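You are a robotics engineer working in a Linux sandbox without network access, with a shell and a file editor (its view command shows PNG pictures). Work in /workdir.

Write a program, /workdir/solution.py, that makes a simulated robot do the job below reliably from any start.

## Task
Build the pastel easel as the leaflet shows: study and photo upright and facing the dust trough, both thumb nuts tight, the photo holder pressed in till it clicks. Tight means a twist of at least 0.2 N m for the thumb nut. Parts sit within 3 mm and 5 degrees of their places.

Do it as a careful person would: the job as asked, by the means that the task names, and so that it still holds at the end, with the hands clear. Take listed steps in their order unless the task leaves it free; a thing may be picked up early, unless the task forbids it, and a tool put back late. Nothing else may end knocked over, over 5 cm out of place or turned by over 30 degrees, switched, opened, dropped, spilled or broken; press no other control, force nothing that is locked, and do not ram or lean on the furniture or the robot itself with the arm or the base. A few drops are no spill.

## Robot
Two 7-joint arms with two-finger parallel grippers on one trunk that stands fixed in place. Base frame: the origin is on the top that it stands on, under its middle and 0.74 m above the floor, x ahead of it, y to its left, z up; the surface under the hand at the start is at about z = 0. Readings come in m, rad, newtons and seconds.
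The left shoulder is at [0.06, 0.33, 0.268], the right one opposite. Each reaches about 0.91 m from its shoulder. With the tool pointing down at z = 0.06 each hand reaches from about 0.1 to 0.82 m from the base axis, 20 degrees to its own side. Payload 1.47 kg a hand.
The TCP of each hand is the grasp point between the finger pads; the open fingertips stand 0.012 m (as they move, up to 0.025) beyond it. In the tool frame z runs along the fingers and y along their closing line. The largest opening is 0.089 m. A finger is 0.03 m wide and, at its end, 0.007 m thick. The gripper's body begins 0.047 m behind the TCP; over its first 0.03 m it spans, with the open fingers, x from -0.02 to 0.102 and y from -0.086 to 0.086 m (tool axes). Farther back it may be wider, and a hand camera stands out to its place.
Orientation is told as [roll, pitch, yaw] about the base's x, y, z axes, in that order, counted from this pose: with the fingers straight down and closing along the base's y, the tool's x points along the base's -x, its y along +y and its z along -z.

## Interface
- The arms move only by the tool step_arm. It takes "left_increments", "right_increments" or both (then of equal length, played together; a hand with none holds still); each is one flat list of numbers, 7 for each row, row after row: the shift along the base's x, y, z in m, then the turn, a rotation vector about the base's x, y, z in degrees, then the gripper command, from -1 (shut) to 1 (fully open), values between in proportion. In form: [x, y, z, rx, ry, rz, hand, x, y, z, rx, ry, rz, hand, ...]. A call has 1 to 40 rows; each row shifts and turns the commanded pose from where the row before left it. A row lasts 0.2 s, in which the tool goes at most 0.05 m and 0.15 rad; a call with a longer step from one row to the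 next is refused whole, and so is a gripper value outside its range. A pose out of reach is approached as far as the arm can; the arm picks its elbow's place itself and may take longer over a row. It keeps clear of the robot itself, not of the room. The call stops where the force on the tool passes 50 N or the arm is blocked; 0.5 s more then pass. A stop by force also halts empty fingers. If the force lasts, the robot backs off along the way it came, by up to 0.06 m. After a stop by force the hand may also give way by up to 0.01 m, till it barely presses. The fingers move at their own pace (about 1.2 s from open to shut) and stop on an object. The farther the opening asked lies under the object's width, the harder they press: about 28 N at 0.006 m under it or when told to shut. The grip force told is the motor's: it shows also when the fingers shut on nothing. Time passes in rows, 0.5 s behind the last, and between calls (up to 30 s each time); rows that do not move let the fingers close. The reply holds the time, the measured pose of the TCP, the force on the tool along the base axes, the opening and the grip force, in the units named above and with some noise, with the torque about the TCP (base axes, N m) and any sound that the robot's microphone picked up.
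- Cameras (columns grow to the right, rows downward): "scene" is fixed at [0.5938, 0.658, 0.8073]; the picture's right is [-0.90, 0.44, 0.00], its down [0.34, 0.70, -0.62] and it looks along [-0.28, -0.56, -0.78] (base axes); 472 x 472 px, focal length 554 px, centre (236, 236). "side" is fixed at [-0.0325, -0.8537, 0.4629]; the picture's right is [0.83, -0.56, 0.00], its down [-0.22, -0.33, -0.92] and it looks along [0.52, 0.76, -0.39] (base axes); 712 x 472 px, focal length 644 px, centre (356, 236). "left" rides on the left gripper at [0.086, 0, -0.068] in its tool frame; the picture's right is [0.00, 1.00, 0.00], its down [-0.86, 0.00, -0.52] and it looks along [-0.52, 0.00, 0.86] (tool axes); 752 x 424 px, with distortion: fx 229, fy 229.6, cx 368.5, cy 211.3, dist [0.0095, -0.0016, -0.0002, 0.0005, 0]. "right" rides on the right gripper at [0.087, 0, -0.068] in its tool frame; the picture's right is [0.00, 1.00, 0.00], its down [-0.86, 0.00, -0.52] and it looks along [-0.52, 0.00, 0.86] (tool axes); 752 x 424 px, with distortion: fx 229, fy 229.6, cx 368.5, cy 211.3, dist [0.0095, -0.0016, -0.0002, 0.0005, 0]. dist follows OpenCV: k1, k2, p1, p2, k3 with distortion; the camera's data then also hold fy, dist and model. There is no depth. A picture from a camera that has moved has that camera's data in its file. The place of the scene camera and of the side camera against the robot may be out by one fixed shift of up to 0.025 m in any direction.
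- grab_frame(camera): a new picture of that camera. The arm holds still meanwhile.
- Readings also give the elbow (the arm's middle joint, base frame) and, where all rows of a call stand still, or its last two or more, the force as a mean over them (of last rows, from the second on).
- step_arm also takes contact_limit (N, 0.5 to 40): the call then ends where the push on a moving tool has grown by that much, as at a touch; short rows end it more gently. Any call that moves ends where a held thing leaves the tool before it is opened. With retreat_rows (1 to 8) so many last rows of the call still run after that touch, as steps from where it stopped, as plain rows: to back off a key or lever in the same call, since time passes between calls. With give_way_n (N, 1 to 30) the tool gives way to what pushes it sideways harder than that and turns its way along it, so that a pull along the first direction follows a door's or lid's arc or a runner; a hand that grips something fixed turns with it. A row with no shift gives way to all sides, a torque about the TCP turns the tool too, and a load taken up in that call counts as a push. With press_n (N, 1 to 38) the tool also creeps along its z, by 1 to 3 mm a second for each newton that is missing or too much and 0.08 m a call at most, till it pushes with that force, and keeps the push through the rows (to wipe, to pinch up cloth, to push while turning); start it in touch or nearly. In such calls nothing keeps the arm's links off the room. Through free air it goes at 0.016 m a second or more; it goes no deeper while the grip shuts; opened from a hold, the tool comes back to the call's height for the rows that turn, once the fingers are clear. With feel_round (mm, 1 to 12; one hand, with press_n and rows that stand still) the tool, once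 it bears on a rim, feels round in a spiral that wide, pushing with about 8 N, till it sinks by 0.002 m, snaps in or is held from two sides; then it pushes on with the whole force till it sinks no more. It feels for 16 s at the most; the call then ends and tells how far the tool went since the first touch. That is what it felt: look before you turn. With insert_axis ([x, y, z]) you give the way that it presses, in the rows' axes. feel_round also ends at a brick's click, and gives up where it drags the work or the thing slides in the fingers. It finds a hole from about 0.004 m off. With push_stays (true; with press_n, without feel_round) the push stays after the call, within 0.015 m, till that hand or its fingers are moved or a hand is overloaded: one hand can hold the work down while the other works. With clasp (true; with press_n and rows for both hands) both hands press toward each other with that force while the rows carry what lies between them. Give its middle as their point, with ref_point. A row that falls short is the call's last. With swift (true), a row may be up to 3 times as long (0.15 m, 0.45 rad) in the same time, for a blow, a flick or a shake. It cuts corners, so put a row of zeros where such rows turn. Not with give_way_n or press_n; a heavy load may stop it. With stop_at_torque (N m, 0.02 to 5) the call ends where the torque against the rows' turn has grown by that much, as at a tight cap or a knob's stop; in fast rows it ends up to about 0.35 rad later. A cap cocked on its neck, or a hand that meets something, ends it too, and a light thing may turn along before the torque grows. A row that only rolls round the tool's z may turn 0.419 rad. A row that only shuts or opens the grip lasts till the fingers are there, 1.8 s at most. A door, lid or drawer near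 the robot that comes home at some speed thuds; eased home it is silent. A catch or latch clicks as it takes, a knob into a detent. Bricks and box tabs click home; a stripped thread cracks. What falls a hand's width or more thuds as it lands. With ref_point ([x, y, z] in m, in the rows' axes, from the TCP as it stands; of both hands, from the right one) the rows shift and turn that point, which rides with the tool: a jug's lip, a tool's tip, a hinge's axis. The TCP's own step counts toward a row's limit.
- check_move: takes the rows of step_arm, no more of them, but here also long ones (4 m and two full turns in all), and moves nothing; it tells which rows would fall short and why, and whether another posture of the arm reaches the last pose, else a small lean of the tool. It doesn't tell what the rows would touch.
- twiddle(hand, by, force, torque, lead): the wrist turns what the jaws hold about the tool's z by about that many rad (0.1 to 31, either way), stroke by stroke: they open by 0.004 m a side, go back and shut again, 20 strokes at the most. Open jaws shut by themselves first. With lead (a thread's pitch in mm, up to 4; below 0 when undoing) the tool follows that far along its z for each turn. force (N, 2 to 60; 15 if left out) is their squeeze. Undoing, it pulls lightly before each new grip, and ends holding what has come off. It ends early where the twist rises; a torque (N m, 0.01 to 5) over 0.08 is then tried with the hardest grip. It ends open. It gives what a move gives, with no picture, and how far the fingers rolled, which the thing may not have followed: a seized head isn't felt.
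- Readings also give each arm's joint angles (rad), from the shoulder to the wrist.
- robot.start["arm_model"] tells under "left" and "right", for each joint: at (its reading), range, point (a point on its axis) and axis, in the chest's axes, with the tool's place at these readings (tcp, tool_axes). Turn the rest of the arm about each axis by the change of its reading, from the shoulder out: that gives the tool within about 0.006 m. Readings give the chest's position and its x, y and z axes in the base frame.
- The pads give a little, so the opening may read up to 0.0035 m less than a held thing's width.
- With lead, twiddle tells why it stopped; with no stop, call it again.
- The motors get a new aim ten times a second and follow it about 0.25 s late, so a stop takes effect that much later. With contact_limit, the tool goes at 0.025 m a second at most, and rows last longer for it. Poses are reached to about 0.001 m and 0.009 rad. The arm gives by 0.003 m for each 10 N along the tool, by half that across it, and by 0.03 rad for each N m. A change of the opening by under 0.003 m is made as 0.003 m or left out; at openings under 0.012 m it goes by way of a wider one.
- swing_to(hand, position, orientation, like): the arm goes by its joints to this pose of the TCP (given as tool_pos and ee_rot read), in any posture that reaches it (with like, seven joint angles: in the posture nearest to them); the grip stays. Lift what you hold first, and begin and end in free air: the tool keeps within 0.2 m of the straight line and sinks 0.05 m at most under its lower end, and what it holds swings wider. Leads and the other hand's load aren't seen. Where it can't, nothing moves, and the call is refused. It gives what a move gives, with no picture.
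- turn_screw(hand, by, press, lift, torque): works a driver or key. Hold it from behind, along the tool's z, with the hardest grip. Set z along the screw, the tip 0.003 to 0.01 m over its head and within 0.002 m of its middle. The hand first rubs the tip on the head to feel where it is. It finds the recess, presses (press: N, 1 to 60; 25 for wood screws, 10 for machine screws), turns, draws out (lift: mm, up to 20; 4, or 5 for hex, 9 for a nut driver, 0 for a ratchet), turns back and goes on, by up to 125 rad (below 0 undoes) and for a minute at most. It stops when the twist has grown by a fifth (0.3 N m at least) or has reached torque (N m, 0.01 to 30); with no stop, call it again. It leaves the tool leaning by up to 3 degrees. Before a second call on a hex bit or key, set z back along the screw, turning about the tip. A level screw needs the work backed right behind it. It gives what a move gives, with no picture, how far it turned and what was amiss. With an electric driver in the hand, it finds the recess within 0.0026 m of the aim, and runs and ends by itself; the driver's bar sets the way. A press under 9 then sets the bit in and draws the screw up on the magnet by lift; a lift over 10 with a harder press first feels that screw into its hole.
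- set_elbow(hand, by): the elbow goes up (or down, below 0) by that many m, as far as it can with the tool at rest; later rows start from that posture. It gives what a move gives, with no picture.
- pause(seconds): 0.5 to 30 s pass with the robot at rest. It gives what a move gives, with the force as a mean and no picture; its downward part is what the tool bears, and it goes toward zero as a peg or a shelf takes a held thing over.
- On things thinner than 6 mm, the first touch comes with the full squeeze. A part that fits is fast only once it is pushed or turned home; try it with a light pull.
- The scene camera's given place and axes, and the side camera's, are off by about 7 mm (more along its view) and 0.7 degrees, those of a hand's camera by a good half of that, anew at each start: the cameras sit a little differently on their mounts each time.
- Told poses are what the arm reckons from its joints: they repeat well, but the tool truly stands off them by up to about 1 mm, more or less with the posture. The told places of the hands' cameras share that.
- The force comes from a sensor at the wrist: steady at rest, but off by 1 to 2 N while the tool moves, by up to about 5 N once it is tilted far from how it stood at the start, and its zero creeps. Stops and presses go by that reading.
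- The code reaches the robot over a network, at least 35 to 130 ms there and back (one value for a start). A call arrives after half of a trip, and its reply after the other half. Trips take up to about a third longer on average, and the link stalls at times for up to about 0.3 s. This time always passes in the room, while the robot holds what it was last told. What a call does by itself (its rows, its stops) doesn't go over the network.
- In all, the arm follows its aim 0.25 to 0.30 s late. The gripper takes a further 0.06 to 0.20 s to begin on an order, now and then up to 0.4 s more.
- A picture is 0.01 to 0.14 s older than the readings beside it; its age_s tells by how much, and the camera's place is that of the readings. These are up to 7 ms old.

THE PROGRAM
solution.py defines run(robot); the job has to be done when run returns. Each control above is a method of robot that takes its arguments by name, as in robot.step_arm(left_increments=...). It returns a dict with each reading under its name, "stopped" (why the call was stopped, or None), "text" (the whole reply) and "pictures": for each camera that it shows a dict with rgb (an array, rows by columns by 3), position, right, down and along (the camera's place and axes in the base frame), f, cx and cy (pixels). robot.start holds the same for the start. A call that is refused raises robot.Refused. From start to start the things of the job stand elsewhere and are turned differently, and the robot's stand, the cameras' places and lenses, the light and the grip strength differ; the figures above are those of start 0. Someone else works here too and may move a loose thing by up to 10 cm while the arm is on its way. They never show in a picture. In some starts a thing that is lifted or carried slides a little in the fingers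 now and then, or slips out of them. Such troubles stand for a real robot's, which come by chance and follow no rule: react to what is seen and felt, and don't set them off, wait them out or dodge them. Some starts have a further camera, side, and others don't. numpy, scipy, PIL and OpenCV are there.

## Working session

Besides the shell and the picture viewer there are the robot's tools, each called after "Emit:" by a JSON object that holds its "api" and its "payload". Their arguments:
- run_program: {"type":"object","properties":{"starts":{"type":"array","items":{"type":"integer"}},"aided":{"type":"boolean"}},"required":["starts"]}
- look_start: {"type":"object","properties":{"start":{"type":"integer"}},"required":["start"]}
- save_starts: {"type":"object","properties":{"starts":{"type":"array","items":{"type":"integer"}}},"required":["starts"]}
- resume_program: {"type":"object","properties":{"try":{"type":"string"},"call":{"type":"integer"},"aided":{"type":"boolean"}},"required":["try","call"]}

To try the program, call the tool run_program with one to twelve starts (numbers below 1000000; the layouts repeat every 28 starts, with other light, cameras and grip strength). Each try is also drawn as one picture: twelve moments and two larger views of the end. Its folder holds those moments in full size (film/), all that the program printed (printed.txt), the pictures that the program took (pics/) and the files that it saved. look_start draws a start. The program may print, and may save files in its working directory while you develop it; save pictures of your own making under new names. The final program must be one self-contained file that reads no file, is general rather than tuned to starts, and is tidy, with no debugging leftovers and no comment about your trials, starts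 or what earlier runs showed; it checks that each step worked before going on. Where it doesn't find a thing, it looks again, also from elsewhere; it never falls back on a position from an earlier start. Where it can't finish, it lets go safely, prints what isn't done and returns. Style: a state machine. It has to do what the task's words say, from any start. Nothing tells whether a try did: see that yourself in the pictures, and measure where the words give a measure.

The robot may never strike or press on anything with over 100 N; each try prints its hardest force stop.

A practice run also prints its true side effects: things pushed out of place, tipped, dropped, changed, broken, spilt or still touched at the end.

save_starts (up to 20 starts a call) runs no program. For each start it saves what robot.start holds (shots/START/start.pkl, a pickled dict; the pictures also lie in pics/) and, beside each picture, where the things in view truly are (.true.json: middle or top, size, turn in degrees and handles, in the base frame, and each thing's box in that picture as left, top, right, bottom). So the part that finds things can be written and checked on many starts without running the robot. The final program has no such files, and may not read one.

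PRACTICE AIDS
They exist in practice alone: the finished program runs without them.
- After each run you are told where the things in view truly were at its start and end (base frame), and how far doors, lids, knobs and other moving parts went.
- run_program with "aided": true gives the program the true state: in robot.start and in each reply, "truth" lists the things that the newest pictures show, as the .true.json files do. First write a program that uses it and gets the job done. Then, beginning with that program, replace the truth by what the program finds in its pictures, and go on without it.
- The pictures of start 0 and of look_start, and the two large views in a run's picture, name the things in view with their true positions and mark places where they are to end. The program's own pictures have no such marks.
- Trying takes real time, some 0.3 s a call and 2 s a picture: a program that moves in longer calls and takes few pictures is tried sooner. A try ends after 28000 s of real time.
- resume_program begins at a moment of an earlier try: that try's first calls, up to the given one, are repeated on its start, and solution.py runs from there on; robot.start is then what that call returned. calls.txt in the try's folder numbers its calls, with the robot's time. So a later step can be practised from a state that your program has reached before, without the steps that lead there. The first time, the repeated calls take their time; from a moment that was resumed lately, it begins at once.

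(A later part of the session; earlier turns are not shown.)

Emit:
{"api": "run_program", "payload": {"starts": [3,4,17,18], "aided": true}}

```text
start 3: the program ran to its end; ended at 70 s after 47 calls; force stops 0; side effects: none; picture: runs/009_start3/film.png
truly, at the start (base frame, m): easel base middle [0.257, 0.056, 0.015], turned -6.0 degrees; grooved post middle [0.437, 0.487, 0.104], turned -101.0 degrees; hand rest fork middle [0.373, 0.499, 0.046], turned -101.0 degrees; grooved post middle [0.425, 0.428, 0.104], turned 79.0 degrees; hand rest fork middle [0.364, 0.45, 0.046], turned -101.0 degrees; mounted sunset study middle [0.492, 0.4, 0.066], turned -101.0 degrees; ledge rail middle [0.325, -0.101, 0.026], turned -5.0 degrees; top rail middle [0.32, -0.158, 0.019], turned -5.0 degrees; small photo card middle [0.432, 0.353, 0.044], turned -101.0 degrees; dust trough middle [0.32, -0.351, 0.011], turned 176.0 degrees; red hand rest stick middle [0.31, -0.275, 0.018], turned -5.0 degrees; thumb nut middle [0.348, 0.397, 0.033], turned -101.0 degrees; thumb nut middle [0.339, 0.348, 0.033], turned -101.0 degrees; photo holder middle [0.291, 0.245, 0.008], turned 46.0 degrees; grey batten rest middle [0.318, -0.186, 0.009], turned -95.0 degrees; grey parts stand middle [0.418, 0.414, 0.017], turned -101.0 degrees
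truly, at the end (base frame, m): easel base middle [0.257, 0.056, 0.015], turned -6.0 degrees; grooved post middle [0.437, 0.487, 0.104], turned -101.0 degrees; hand rest fork middle [0.373, 0.499, 0.046], turned -101.0 degrees; grooved post middle [0.425, 0.428, 0.104], turned 79.0 degrees; hand rest fork middle [0.364, 0.45, 0.046], turned -101.0 degrees; mounted sunset study middle [0.492, 0.4, 0.066], turned -101.0 degrees; ledge rail middle [0.325, -0.101, 0.026], turned -5.0 degrees; top rail middle [0.32, -0.158, 0.019], turned -5.0 degrees; small photo card middle [0.432, 0.353, 0.044], turned -101.0 degrees; dust trough middle [0.32, -0.351, 0.011], turned 176.0 degrees; red hand rest stick middle [0.31, -0.275, 0.018], turned -5.0 degrees; thumb nut middle [0.348, 0.397, 0.033], turned -101.0 degrees; thumb nut middle [0.339, 0.348, 0.033], turned -101.0 degrees; photo holder middle [0.291, 0.245, 0.008], turned 46.0 degrees; grey batten rest middle [0.318, -0.186, 0.009], turned -95.0 degrees; easel leaflet middle [0.634, 0.064, 0.133], turned -89.0 degrees
right True None [ 0.02 -0.01 -0.01  0.   -0.01  0.    0.01] [-0.18 -0.5  -0.57  2.05 -0.26  1.53 -1.2 ] [0.001 0.002]
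left True None [ 0.02 -0.01 -0.01 -0.   -0.01  0.    0.01] [-0.2  -0.61 -0.2   2.28 -0.11  1.46  0.87] [0.001 0.004]
left True None [-0.03  0.01  0.02 -0.    0.01 -0.   -0.02] [ 0.63 -0.84 -0.47  2.34 -0.34  1.58 -1.27] [0.001 0.005]
left True None [ 0.02 -0.01 -0.02  0.   -0.01  0.    0.01] [ 0.79 -0.57 -0.18  2.26 -0.1   1.45 -0.92] [0.001 0.004]
left True None [ 0.02 -0.01 -0.01  0.01 -0.   -0.01  0.01] [ 0.89 -0.18 -0.    1.94  0.    1.38 -0.69] [0.001 0.006]
left True None [-0.03  0.    0.03  0.01  0.02 -0.01 -0.02] [ 1.13 -0.46 -0.16  2.45 -0.08  1.15 -2.02] [0.001 0.007]
left True None [-0.01  0.    0.    0.    0.01 -0.   -0.01] [ 0.75 -0.47  0.18  2.46  0.08  1.15 -0.07] [0.001 0.008]
left True None [ 0.02  0.01 -0.02  0.   -0.01 -0.    0.01] [ 0.32 -0.54  0.54  2.45  0.29  1.18  1.83] [0.001 0.003]
left True None [-0.01  0.    0.    0.    0.    0.   -0.01] [ 0.12 -0.62 -0.74  2.04 -0.4   1.59 -1.05] [0.001 0.005]
right True None [-0. -0. -0.  0.  0.  0. -0.] [-0.48 -0.6   0.    2.28 -0.    1.45  0.75] [0.001 0.003]
right True None [-0. -0.  0.  0.  0. -0.  0.] [ 0.32 -0.75 -0.28  2.35 -0.19  1.52 -1.46] [0.001 0.005]
right True None [-0.   -0.01 -0.    0.01  0.   -0.   -0.  ] [ 0.47 -0.56  0.05  2.26  0.03  1.44 -1.06] [0.001 0.005]
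right True None [-0.    0.    0.   -0.01 -0.    0.01 -0.  ] [ 0.56 -0.2   0.29  1.95  0.06  1.37 -0.73] [0.    0.008]
right True None [ 0.01  0.   -0.01  0.   -0.   -0.    0.  ] [ 0.77 -0.13  0.32  2.15  0.04  1.11 -2.13] [0.001 0.002]
right True None [ 0.01 -0.01 -0.01  0.01  0.01 -0.01 -0.  ] [ 0.63 -0.13  0.45  2.15  0.06  1.12 -0.05] [0.001 0.006]
right True None [ 0.01 -0.   -0.01  0.    0.   -0.   -0.  ] [ 0.47 -0.15  0.6   2.15  0.09  1.11  2.02] [0.001 0.003]
95.14581418037415

start 4: the program ran to its end; ended at 70 s after 48 calls; force stops 0; side effects: none; picture: runs/009_start4/film.png
truly, at the start (base frame, m): easel base middle [0.311, 0.047, 0.015], turned -172.0 degrees; grooved post middle [0.37, 0.498, 0.104], turned -117.0 degrees; hand rest fork middle [0.312, 0.528, 0.046], turned -117.0 degrees; grooved post middle [0.343, 0.445, 0.104], turned 63.0 degrees; hand rest fork middle [0.29, 0.483, 0.046], turned -117.0 degrees; mounted sunset study middle [0.399, 0.399, 0.066], turned -117.0 degrees; ledge rail middle [0.38, -0.321, 0.014], turned -4.0 degrees; top rail middle [0.334, -0.157, 0.019], turned 4.0 degrees; small photo card middle [0.328, 0.37, 0.044], turned -117.0 degrees; dust trough middle [0.428, -0.216, 0.02], turned 9.0 degrees; red hand rest stick middle [0.342, -0.274, 0.018], turned 4.0 degrees; thumb nut middle [0.26, 0.437, 0.033], turned -117.0 degrees; thumb nut middle [0.237, 0.392, 0.033], turned -117.0 degrees; photo holder middle [0.455, 0.2, 0.008], turned -59.0 degrees; grey batten rest middle [0.336, -0.185, 0.009], turned -86.0 degrees; grey parts stand middle [0.331, 0.434, 0.017], turned -117.0 degrees
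truly, at the end (base frame, m): easel base middle [0.311, 0.047, 0.015], turned -172.0 degrees; grooved post middle [0.37, 0.498, 0.104], turned -117.0 degrees; hand rest fork middle [0.312, 0.528, 0.046], turned -117.0 degrees; grooved post middle [0.343, 0.445, 0.104], turned 63.0 degrees; hand rest fork middle [0.29, 0.483, 0.046], turned -117.0 degrees; mounted sunset study middle [0.399, 0.399, 0.066], turned -117.0 degrees; ledge rail middle [0.38, -0.321, 0.014], turned -4.0 degrees; top rail middle [0.334, -0.157, 0.019], turned 4.0 degrees; small photo card middle [0.328, 0.37, 0.044], turned -117.0 degrees; dust trough middle [0.428, -0.216, 0.02], turned 9.0 degrees; red hand rest stick middle [0.342, -0.274, 0.018], turned 4.0 degrees; thumb nut middle [0.26, 0.437, 0.033], turned -117.0 degrees; thumb nut middle [0.237, 0.392, 0.033], turned -117.0 degrees; photo holder middle [0.455, 0.2, 0.008], turned -59.0 degrees; easel leaflet middle [0.606, 0.09, 0.133], turned -90.0 degrees; grey batten rest middle [0.336, -0.185, 0.009], turned -86.0 degrees
right True None [-0. -0.  0. -0. -0.  0.  0.] [-0.09 -0.53 -0.63  2.05 -0.3   1.54 -1.16] [0.001 0.002]
left True None [ 0.02  0.   -0.01 -0.   -0.01  0.    0.01] [ 0.02 -0.65 -0.36  2.28 -0.21  1.48  0.97] [0.001 0.004]
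left True None [-0.01  0.01  0.01 -0.    0.01 -0.   -0.01] [ 0.86 -0.94 -0.58  2.32 -0.46  1.66 -1.12] [0.    0.004]
left True None [-0.01 -0.    0.01  0.    0.   -0.   -0.  ] [ 1.08 -0.62 -0.39  2.26 -0.22  1.48 -0.79] [0.    0.001]
left True None [ 0.04 -0.   -0.03  0.01 -0.01 -0.    0.01] [ 1.18 -0.18 -0.27  1.94 -0.05  1.38 -0.64] [0.    0.001]
left True None [-0.02  0.    0.02  0.    0.01 -0.   -0.01] [ 1.33 -0.34 -0.44  2.33 -0.16  1.13 -1.96] [0.001 0.002]
left True None [ 0.02 -0.   -0.02  0.   -0.    0.   -0.  ] [ 1.01 -0.31 -0.15  2.34 -0.06  1.12  0.05] [0.001 0.006]
left True None [-0.03 -0.    0.02 -0.    0.01  0.   -0.01] [ 0.76 -0.31  0.08  2.34  0.02  1.11  2.07] [0.001 0.004]
left True None [-0.01  0.    0.    0.    0.   -0.   -0.01] [ 0.49 -0.88 -0.87  2.   -0.64  1.76 -0.81] [0.001 0.005]
right True None [ 0. -0. -0.  0. -0. -0. -0.] [-0.42 -0.6  -0.04  2.28 -0.02  1.45  0.78] [0.001 0.005]
right True None [ 0.   -0.01 -0.    0.   -0.    0.    0.01] [ 0.37 -0.76 -0.32  2.35 -0.22  1.53 -1.43] [0.001 0.003]
right True None [ 0. -0. -0.  0. -0.  0.  0.] [ 0.53 -0.56  0.    2.26  0.    1.44 -1.04] [0.001 0.004]
right True None [ 0.   -0.   -0.    0.01 -0.   -0.    0.  ] [ 0.62 -0.18  0.24  1.94  0.05  1.38 -0.73] [0.001 0.004]
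right True None [ 0.01  0.01 -0.01 -0.01 -0.    0.01  0.  ] [ 0.74 -0.07  0.23  2.1   0.02  1.1  -2.11] [0.001 0.005]
right True None [ 0.02  0.   -0.02 -0.   -0.    0.01  0.  ] [ 0.66 -0.06  0.31  2.09  0.02  1.11 -0.02] [0.001 0.003]
right True None [ 0.02  0.01 -0.02 -0.   -0.01  0.01  0.01] [ 0.58 -0.07  0.39  2.09  0.03  1.11  2.07] [0.001 0.007]
89.45973229408264

start 17: the program ran to its end; ended at 68 s after 47 calls; force stops 0; side effects: none; picture: runs/009_start17/film.png
truly, at the start (base frame, m): easel base middle [0.231, 0.039, 0.015], turned 5.0 degrees; grooved post middle [0.314, 0.42, 0.104], turned -97.0 degrees; hand rest fork middle [0.25, 0.428, 0.046], turned -97.0 degrees; grooved post middle [0.307, 0.36, 0.104], turned 83.0 degrees; hand rest fork middle [0.244, 0.378, 0.046], turned -97.0 degrees; mounted sunset study middle [0.375, 0.337, 0.066], turned -97.0 degrees; ledge rail middle [0.295, -0.101, 0.021], turned -8.0 degrees; top rail middle [0.429, -0.172, 0.019], turned -3.0 degrees; small photo card middle [0.318, 0.285, 0.044], turned -97.0 degrees; dust trough middle [0.335, -0.394, 0.011], turned 2.0 degrees; red hand rest stick middle [0.423, -0.289, 0.018], turned -3.0 degrees; thumb nut middle [0.232, 0.324, 0.033], turned -97.0 degrees; thumb nut middle [0.226, 0.275, 0.033], turned -97.0 degrees; photo holder middle [0.242, 0.181, 0.008], turned 149.0 degrees; grey batten rest middle [0.428, -0.2, 0.009], turned -93.0 degrees; easel leaflet middle [0.576, 0.163, 0.133], turned -91.0 degrees
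truly, at the end (base frame, m): easel base middle [0.231, 0.039, 0.015], turned 5.0 degrees; grooved post middle [0.314, 0.42, 0.104], turned -97.0 degrees; hand rest fork middle [0.25, 0.428, 0.046], turned -97.0 degrees; grooved post middle [0.307, 0.36, 0.104], turned 83.0 degrees; hand rest fork middle [0.244, 0.378, 0.046], turned -97.0 degrees; mounted sunset study middle [0.375, 0.337, 0.066], turned -97.0 degrees; ledge rail middle [0.295, -0.101, 0.021], turned -8.0 degrees; top rail middle [0.429, -0.172, 0.019], turned -3.0 degrees; small photo card middle [0.318, 0.285, 0.044], turned -97.0 degrees; dust trough middle [0.335, -0.394, 0.011], turned 2.0 degrees; red hand rest stick middle [0.423, -0.289, 0.018], turned -3.0 degrees; thumb nut middle [0.232, 0.324, 0.033], turned -97.0 degrees; thumb nut middle [0.226, 0.275, 0.033], turned -97.0 degrees; photo holder middle [0.242, 0.181, 0.008], turned 149.0 degrees; grey parts stand middle [0.3, 0.346, 0.017], turned -97.0 degrees; grey batten rest middle [0.428, -0.2, 0.009], turned -93.0 degrees
right True None [ 0.02 -0.01 -0.01 -0.   -0.01  0.01  0.01] [-0.15 -0.51 -0.58  2.05 -0.27  1.53 -1.19] [0.001 0.004]
left True None [ 0.01  0.   -0.01 -0.   -0.01  0.01  0.01] [ 0.02 -0.65 -0.36  2.28 -0.21  1.48  0.97] [0.    0.007]
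left True None [-0.01  0.01 -0.   -0.    0.01 -0.   -0.01] [ 0.86 -0.94 -0.57  2.33 -0.46  1.66 -1.11] [0.001 0.009]
left True None [-0.01 -0.    0.01  0.01  0.    0.    0.  ] [ 1.08 -0.62 -0.39  2.25 -0.22  1.48 -0.8 ] [0.    0.002]
left True None [ 0.04 -0.   -0.03  0.   -0.01 -0.    0.01] [ 1.19 -0.19 -0.27  1.94 -0.05  1.38 -0.64] [0.001 0.002]
left True None [-0.04  0.01  0.04 -0.    0.02 -0.   -0.02] [ 1.47 -0.49 -0.38  2.46 -0.2   1.16 -1.92] [0.001 0.002]
left True None [ 0.02  0.   -0.02 -0.01 -0.01  0.01  0.01] [ 1.05 -0.46 -0.02  2.46 -0.    1.13  0.  ] [0.001 0.005]
left True None [-0.02  0.    0.01 -0.    0.01  0.01 -0.01] [ 0.68 -0.48  0.32  2.46  0.16  1.15  1.95] [0.001 0.004]
left True None [ 0.01 -0.01  0.    0.   -0.    0.01  0.01] [ 0.41 -0.81 -0.85  2.01 -0.58  1.7  -0.87] [0.001 0.003]
right True None [-0.  0.  0. -0.  0.  0.  0.] [-0.46 -0.6  -0.01  2.29 -0.01  1.45  0.75] [0.    0.005]
right True None [ 0.   -0.   -0.01 -0.    0.    0.   -0.  ] [ 0.33 -0.75 -0.29  2.35 -0.2   1.52 -1.44] [0.    0.006]
right True None [-0.   -0.01  0.    0.01  0.   -0.01  0.  ] [ 0.48 -0.56  0.04  2.26  0.02  1.45 -1.06] [0.    0.007]
right True None [-0. -0.  0.  0. -0.  0.  0.] [ 0.58 -0.19  0.27  1.94  0.06  1.38 -0.74] [0.001 0.004]
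right True None [ 0.    0.   -0.   -0.   -0.    0.01  0.  ] [ 0.84 -0.23  0.28  2.25  0.07  1.1  -2.15] [0.001 0.004]
right True None [ 0.01  0.   -0.   -0.    0.    0.   -0.  ] [ 0.6  -0.24  0.5   2.25  0.13  1.11 -0.1 ] [0.001 0.004]
right True None [-0.03 -0.01  0.03 -0.    0.02  0.   -0.02] [ 0.36 -0.29  0.72  2.24  0.21  1.13  1.93] [0.001 0.005]
86.45827674865723

start 18: the program ran to its end; ended at 72 s after 46 calls; force stops 0; side effects: none; picture: runs/009_start18/film.png
truly, at the start (base frame, m): easel base middle [0.176, 0.05, 0.015], turned 85.0 degrees; grooved post middle [0.374, 0.436, 0.104], turned -97.0 degrees; hand rest fork middle [0.31, 0.444, 0.046], turned -97.0 degrees; grooved post middle [0.367, 0.376, 0.104], turned 83.0 degrees; hand rest fork middle [0.303, 0.394, 0.046], turned -97.0 degrees; mounted sunset study middle [0.435, 0.352, 0.066], turned -97.0 degrees; ledge rail middle [0.413, -0.068, 0.017], turned 76.0 degrees; top rail middle [0.36, -0.214, 0.019], turned -15.0 degrees; small photo card middle [0.378, 0.301, 0.044], turned -97.0 degrees; dust trough middle [0.345, -0.272, 0.023], turned -15.0 degrees; red hand rest stick middle [0.33, -0.327, 0.018], turned -15.0 degrees; thumb nut middle [0.292, 0.34, 0.033], turned -97.0 degrees; thumb nut middle [0.285, 0.291, 0.033], turned -97.0 degrees; photo holder middle [0.171, 0.394, 0.008], turned -164.0 degrees; grey parts stand middle [0.36, 0.362, 0.017], turned -97.0 degrees; easel leaflet middle [0.599, 0.063, 0.133], turned -89.0 degrees
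truly, at the end (base frame, m): easel base middle [0.176, 0.05, 0.015], turned 85.0 degrees; grooved post middle [0.374, 0.436, 0.104], turned -97.0 degrees; hand rest fork middle [0.31, 0.444, 0.046], turned -97.0 degrees; grooved post middle [0.367, 0.376, 0.104], turned 83.0 degrees; hand rest fork middle [0.303, 0.394, 0.046], turned -97.0 degrees; mounted sunset study middle [0.435, 0.352, 0.066], turned -97.0 degrees; ledge rail middle [0.413, -0.068, 0.017], turned 76.0 degrees; top rail middle [0.36, -0.214, 0.019], turned -15.0 degrees; small photo card middle [0.378, 0.301, 0.044], turned -97.0 degrees; dust trough middle [0.345, -0.272, 0.023], turned -15.0 degrees; red hand rest stick middle [0.33, -0.327, 0.018], turned -15.0 degrees; thumb nut middle [0.292, 0.34, 0.033], turned -97.0 degrees; thumb nut middle [0.285, 0.291, 0.033], turned -97.0 degrees; photo holder middle [0.171, 0.394, 0.008], turned -164.0 degrees; grey batten rest middle [0.353, -0.241, 0.009], turned -105.0 degrees; grey parts stand middle [0.36, 0.362, 0.017], turned -97.0 degrees
right True None [ 0.01 -0.   -0.01  0.   -0.    0.    0.01] [-0.27 -0.48 -0.51  2.05 -0.23  1.52 -1.24] [0.001 0.004]
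left True None [ 0.02 -0.   -0.01 -0.   -0.01  0.    0.01] [-0.31 -0.6  -0.12  2.28 -0.07  1.46  0.82] [0.001 0.004]
left True None [-0.02  0.01  0.01 -0.    0.01 -0.   -0.01] [ 0.51 -0.8  -0.4   2.34 -0.28  1.55 -1.35] [0.001 0.007]
left True None [ 0.01  0.   -0.01 -0.   -0.    0.    0.  ] [ 0.66 -0.57 -0.09  2.26 -0.05  1.44 -0.98] [0.001 0.004]
left True None [ 0.01 -0.01 -0.01  0.01 -0.   -0.    0.  ] [ 0.76 -0.18  0.11  1.94  0.02  1.38 -0.7 ] [0.001 0.005]
left True None [-0.03 -0.    0.03  0.    0.01 -0.   -0.02] [ 1.15 -0.59  0.02  2.55  0.02  1.18 -2.1 ] [0.001 0.005]
left True None [ 0.   -0.   -0.    0.    0.   -0.01 -0.  ] [ 0.69 -0.64  0.41  2.54  0.26  1.22 -0.24] [0.001 0.006]
left True None [-0.01 -0.01  0.    0.    0.01 -0.   -0.01] [ 0.21 -0.86  0.76  2.51  0.56  1.37  1.56] [0.001 0.004]
left True None [-0.01  0.    0.01  0.    0.    0.   -0.  ] [-0.13 -0.52 -0.61  2.05 -0.28  1.54 -1.18] [0.    0.003]
right True None [-0.01  0.01  0.   -0.    0.    0.   -0.  ] [-0.55 -0.6   0.05  2.29  0.03  1.45  0.71] [0.001 0.007]
right True None [-0.01 -0.    0.01  0.    0.   -0.01 -0.01] [ 0.26 -0.74 -0.24  2.35 -0.16  1.52 -1.48] [0.001 0.004]
right True None [-0.01 -0.01 -0.    0.    0.01  0.   -0.  ] [ 0.41 -0.56  0.09  2.26  0.04  1.44 -1.09] [0.001 0.008]
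right True None [-0.01 -0.    0.    0.    0.01  0.    0.  ] [ 0.5  -0.19  0.34  1.94  0.06  1.38 -0.74] [0.001 0.004]
right True None [-0.   -0.   -0.    0.01  0.01 -0.01 -0.01] [ 0.85 -0.26  0.39  2.27  0.11  1.13 -2.17] [0.001 0.012]
right True None [ 0.04  0.01 -0.03 -0.   -0.01 -0.    0.01] [ 0.53 -0.32  0.68  2.27  0.22  1.13 -0.18] [0.001 0.002]
right True None [-0.02 -0.01  0.01 -0.    0.01  0.01 -0.  ] [ 0.17 -0.48  0.98  2.26  0.42  1.19  1.74] [0.001 0.009]
91.11112809181213
```

```bash
cd /workdir; ls; wc -l src/*; cat build.py
```

```text
__pycache__
build.py
devlib.py
dims.py
dv.py
easel.py
pics
runs
shots
solution.py
src
start0
t1.py
t2.py
t3.py
t4.py
tmp
vis.py
  205 src/a_geom.py
   66 src/b_parts.py
  185 src/c_fit.py
  165 src/e_arm.py
  621 total
import glob
open('/workdir/easel.py','w').write(''.join(open(f).read() for f in sorted(glob.glob('/workdir/src/?_*.py'))))
```

```bash
cd /workdir; cat src/a_geom.py src/b_parts.py
```

```text
import functools
import itertools
import math

import cv2
import numpy as np
from scipy.ndimage import maximum_filter
from scipy.spatial.transform import Rotation

MM = 0.001
DEG = math.pi / 180
X, Y, Z = np.eye(3)


# ---------------------------------------------------------------- poses (4 x 4 matrices)

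def pose(rot=None, pos=(0, 0, 0)):
    m = np.eye(4)
    if rot is not None:
        m[:3, :3] = rot
    m[:3, 3] = pos
    return m


def shift(x=0.0, y=0.0, z=0.0):
    return pose(None, (x, y, z))


def turn(axis, angle):
    return pose(cv2.Rodrigues(np.asarray(axis, float) * angle)[0])


def twist(d):
    """The pose made of the shift d[:3] and the rotation vector d[3:]."""
    return pose(cv2.Rodrigues(np.asarray(d[3:], float))[0], d[:3])


def inv(m):
    return pose(m[:3, :3].T, -m[:3, :3].T @ m[:3, 3])


def apply(m, points):
    return np.asarray(points, float) @ m[:3, :3].T + m[:3, 3]


def rotvec(rot):
    return Rotation.from_matrix(rot[:3, :3]).as_rotvec()


def norm(v):
    return float(np.linalg.norm(v))


def unit(v):
    return v / np.maximum(np.linalg.norm(v, axis=-1, keepdims=True), 1e-12)


def wrap(angle):
    return (angle + math.pi) % (2 * math.pi) - math.pi


def heading(m):
    """The direction of a pose's x axis on the table."""
    return math.atan2(m[1, 0], m[0, 0])


def level(m):
    """The pose set upright at the same place and heading."""
    return shift(*m[:3, 3]) @ turn(Z, heading(m))


def apart(a, b):
    """Distance and angle between two poses."""
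    return norm(a[:3, 3] - b[:3, 3]), norm(rotvec(a[:3, :3] @ b[:3, :3].T))


def between(a, b, t):
    """The pose at the fraction t of the straight way from a to b."""
    rot = turn(rotvec(b[:3, :3] @ a[:3, :3].T), t)[:3, :3] @ a[:3, :3]
    return pose(rot, a[:3, 3] + t * (b[:3, 3] - a[:3, 3]))


# ---------------------------------------------------------------- shapes

def block(x, y, z):
    """A box from three extents in mm; a single number is a width about zero."""
    return np.array([(-e / 2, e / 2) if np.isscalar(e) else e for e in (x, y, z)], float).T * MM


def inside(points, boxes):
    hit = np.zeros(points.shape[:-1], bool)
    for lo, hi in boxes:
        hit |= ((points > lo) & (points < hi)).all(-1)
    return hit


def wire(box, step):
    """Points along the twelve edges of a box."""
    lines = []
    for k in range(3):
        axes = [box[:, 0], box[:, 1], box[:, 2]]
        axes[k] = np.linspace(*box[:, k], 2 + int((box[1, k] - box[0, k]) / step))
        lines.append(np.stack(np.meshgrid(*axes), -1).reshape(-1, 3))
    return np.unique(np.concatenate(lines), axis=0)


class Shape:
    """A rigid thing made of blocks, less holes, plus rods (axis, from, to, radius in mm) on its own axes."""

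    def __init__(self, blocks=(), holes=(), rods=(), seen=True):
        self.blocks, self.holes = list(blocks), list(holes)
        self.rods = [(axis, a * MM, b * MM, r * MM) for axis, a, b, r in rods]
        self.hull = list(self.blocks)
        for axis, a, b, r in self.rods:
            box = np.array([[-r] * 3, [r] * 3])
            box[:, axis] = a, b
            self.hull.append(box)
        self.lo = np.min([b[0] for b in self.hull], 0)
        self.hi = np.max([b[1] for b in self.hull], 0)
        self.middle = (self.lo + self.hi) / 2
        self.wire = np.concatenate([wire(box, 4 * MM) for box in self.hull])
        self.coarse = np.concatenate([wire(box, 20 * MM) for box in self.hull])
        rows = []
        if seen:
            rows += [row for box in self.blocks for row in self._box_edges(box, False)]
            rows += [row for box in self.holes for row in self._box_edges(box, True)]
            rows += [row for rod in self.rods for row in self._rims(*rod)]
        self.edges = np.array(rows).reshape(-1, 5, 3)

    def _box_edges(self, box, is_hole):
        """Samples of the box's edges that are ridges of the whole solid, each as: point, tangent,
        the ways across the two faces that meet there, and the way to the darker side (or zero)."""
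        size = box[1] - box[0]
        for k, (i, j) in enumerate(((1, 2), (0, 2), (0, 1))):
            count = int(np.clip(size[k] / (2.0 * MM), 1, 6 + size[k] / (9 * MM)))
            ei, ej = np.eye(3)[i], np.eye(3)[j]
            for si, sj, t in itertools.product((0, 1), (0, 1), range(count)):
                p = np.empty(3)
                p[i], p[j] = box[si, i], box[sj, j]
                p[k] = box[0, k] + size[k] * (t + 0.9) / (count + 0.8)
                corners = np.array([a * ei + b * ej for a in (-1, 1) for b in (-1, 1)])
                probes = p + 0.05 * MM * corners
                solid = inside(probes, self.blocks) & ~inside(probes, self.holes)
                if solid.sum() == 1:
                    way = corners[solid][0]
                    dark = np.zeros(3)
                    if is_hole:
                        dark = (1 - 2 * si) * ei * (way[i] != 1 - 2 * si) + (1 - 2 * sj) * ej * (way[j] != 1 - 2 * sj)
                    yield p, np.eye(3)[k], ei * way[i] * size[i], ej * way[j] * size[j], dark

    def _rims(self, axis, a, b, r):
        e, u, v = np.roll(np.eye(3), -axis, 0)
        count = int(np.clip(r / (0.35 * MM), 8, 32))
        for (end, other), angle in itertools.product(((a, b), (b, a)), np.arange(count) * 2 * math.pi / count):
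            out = u * math.cos(angle) + v * math.sin(angle)
            p = e * end + out * r
            if not self.holds(p + 0.05 * MM * (out + e * np.sign(end - other))):
                yield p, np.cross(e, out), -2 * r * out, e * (other - end), np.zeros(3)

    def holds(self, p):
        in_rod = any(a < p[axis] < b and norm(np.delete(p, axis)) < r for axis, a, b, r in self.rods)
        return in_rod or bool(inside(p, self.blocks))

    def outline(self, eye):
        """The edge samples, and the sides of the rods as seen from eye (own frame)."""
        rows = [self.edges]
        for axis, a, b, r in self.rods:
            e = np.eye(3)[axis]
            toward = eye * (1 - e)
            c = min(r / max(norm(toward), 1e-6), 1.0)
            count = int(np.clip((b - a) / (2.0 * MM), 1, 6 + (b - a) / (9 * MM)))
            for side in (-1, 1):
                out = unit(toward) * c + side * np.cross(e, unit(toward)) * math.sqrt(1 - c * c)
                row = np.zeros((count, 5, 3))
                row[:, 0] = out * r + e * (a + (b - a) * (np.arange(count)[:, None] + 0.9) / (count + 0.8))
                row[:, 1] = e
                rows.append(row)
        return np.concatenate(rows)

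    def hides(self, points, eye, grow):
        """Which points (own frame) the shape, grown by so much, hides from eye."""
        ray = eye - points
        ray = np.where(np.abs(ray) < 1e-9, 1e-9, ray)
        hidden = np.zeros(len(points), bool)
        for lo, hi in self.blocks:
            t0, t1 = (lo - grow - points) / ray, (hi + grow - points) / ray
            near, far = np.minimum(t0, t1).max(1), np.maximum(t0, t1).min(1)
            hidden |= (far > np.maximum(near, 0)) & (near < 1)
        for axis, a, b, r in self.rods:
            p, d = np.delete(points, axis, 1), np.delete(ray, axis, 1)
            dd, pd = (d * d).sum(1), (p * d).sum(1)
            root = np.sqrt(np.maximum(pd * pd - dd * ((p * p).sum(1) - (r + grow) ** 2), 0))
            t0, t1 = (a - grow - points[:, axis]) / ray[:, axis], (b + grow - points[:, axis]) / ray[:, axis]
            near = np.maximum((-pd - root) / dd, np.minimum(t0, t1))
            far = np.minimum((-pd + root) / dd, np.maximum(t0, t1))
            hidden |= (far > np.maximum(near, 0)) & (near < 1)
        return hidden

    def distance(self, points):
        """Distance of points (own frame) from the shape's hull; below zero inside."""
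        best = np.full(len(points), np.inf)
        for lo, hi in self.hull:
            d = np.maximum(lo - points, points - hi)
            best = np.minimum(best, np.linalg.norm(np.maximum(d, 0), axis=1) + np.minimum(d.max(1), 0))
        return best


# ---------------------------------------------------------------- the kit (mm; z up from each thing's foot)

def span(middle, width):
    return middle - width / 2, middle + width / 2


BASE_TOP, REST_TOP, STAND_TOP = 30, 12, 26
POST_X, FRAME_Y, FORK_X, FORK_Y, TROUGH_Y = 102, 35, 125, -55, -8
POST_FOOT, POST_TOP, STUD_TOP, RAIL_TOP = 10, 179, 206, 193

BASE = Shape([block(300, 160, (0, BASE_TOP))],
             [block(span(s * POST_X, 17), span(FRAME_Y, 19), (6, BASE_TOP)) for s in (-1, 1)]
             + [block(span(s * FORK_X, 11), span(FORK_Y, 19), (6, BASE_TOP)) for s in (-1, 1)]
             + [block(172, span(TROUGH_Y, 34), (25, BASE_TOP))])
POST = Shape([block(26, 28, (20, 169)), block(16, 18, (0, 20))], [block((6, 13), 6.2, (20, 169))], [(2, 169, 196, 2.9)])
LEDGE = Shape([block(177, 22, (0, 28)), block(190, 5, (0, 28))])
STUDY = Shape([block(190, 5, (0, 120))])
RAIL = Shape([block(244, 28, (0, 14))],
             [block(span(s * POST_X, 7.4), 7.4, (0, 14)) for s in (-1, 1)] + [block(10, 10, (0, 14))])
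NUT = Shape(rods=[(2, 4, 14, 12.8), (2, 0, 4, 7)])
HOLDER = Shape([block(32, 16, (11, 33)), block(9, 9, (0, 11))], [block(32, 2.8, (18, 33))])
PHOTO = Shape([block(87, 2.2, (0, 60))])
TROUGH = Shape([block(170, 32, (0, 22))])
FORK = Shape([block(16, 26, (16, 72)), block(10, 18, (0, 16))], [block(16, 14, (61, 72))])
STICK = Shape(rods=[(0, -140, 140, 6)])
STAND = Shape([block(214, 180, (0, STAND_TOP))], [block(span(60, 11), span(-17.5, 11), (10, STAND_TOP))])
REST = Shape([block(210, span(s * 55, 18), (0, REST_TOP)) for s in (-1, 1)])

ARM_ERROR = 0.4 * MM
EDGE_ERROR = 0.8
DOWN = pose(np.diag([-1.0, 1.0, -1.0]))
FULL_GAP = 0.0888


def fingertip(gap):
    """How far the fingertips stand beyond the TCP at an opening."""
    return -0.0301 + math.sqrt(0.055 ** 2 - (min(gap, FULL_GAP) / 2 - 0.0088) ** 2)


def both_sides(x, y, z):
    return [block(x, y, z), block(x, (-y[1], -y[0]), z)]


@functools.lru_cache(maxsize=None)
def finger_shape(gap_mm):
    """What the hand hides from its own camera (tool frame)."""
    g, tip = gap_mm / 2, fingertip(gap_mm * MM) / MM
    return Shape(both_sides(34, (g - 0.5, g + 10), (tip - 62, tip + 1.5))
                 + both_sides(30, (g + 2, g + 20), (tip - 62, tip - 22))
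                 + both_sides(44, (g - 1, g + 44), (-100, tip - 48)) + [block(50, 120, (-100, -44))], seen=False)


@functools.lru_cache(maxsize=None)
def hand_shape(gap_mm):
    """The room that the hand takes (tool frame): fingers, knuckles, body, wrist, and what is mounted on it."""
    g, tip = gap_mm / 2, fingertip(gap_mm * MM) / MM
    knuckle_y, knuckle_z = np.interp(gap_mm, (0, 31, 89), (53, 67, 87)), np.interp(gap_mm, (0, 31, 89), (-38, -42, -66))
    return Shape(both_sides(31, (g, g + 7), (tip - 12, tip)) + both_sides(31, (g, g + 14), (tip - 30, tip - 12))
                 + both_sides(31, (g, g + 22), (-50, tip - 30))
                 + both_sides(18, (g, (g + 22 + knuckle_y) / 2), (-80, tip - 40))
                 + both_sides(18, (g, knuckle_y), (knuckle_z - 20, knuckle_z + 10))
                 + [block((-24, 30), 106, (-85, -45)), block(72, 104, (-150, -85)), block(76, 110, (-182, -150)),
                    block(84, 84, (-290, -182)), block((-58, -30), 36, (-119, -80)),
                    block((72, 107), 30, (-96, -58)), block((35, 85), 12, (-126, -84))], seen=False)
```

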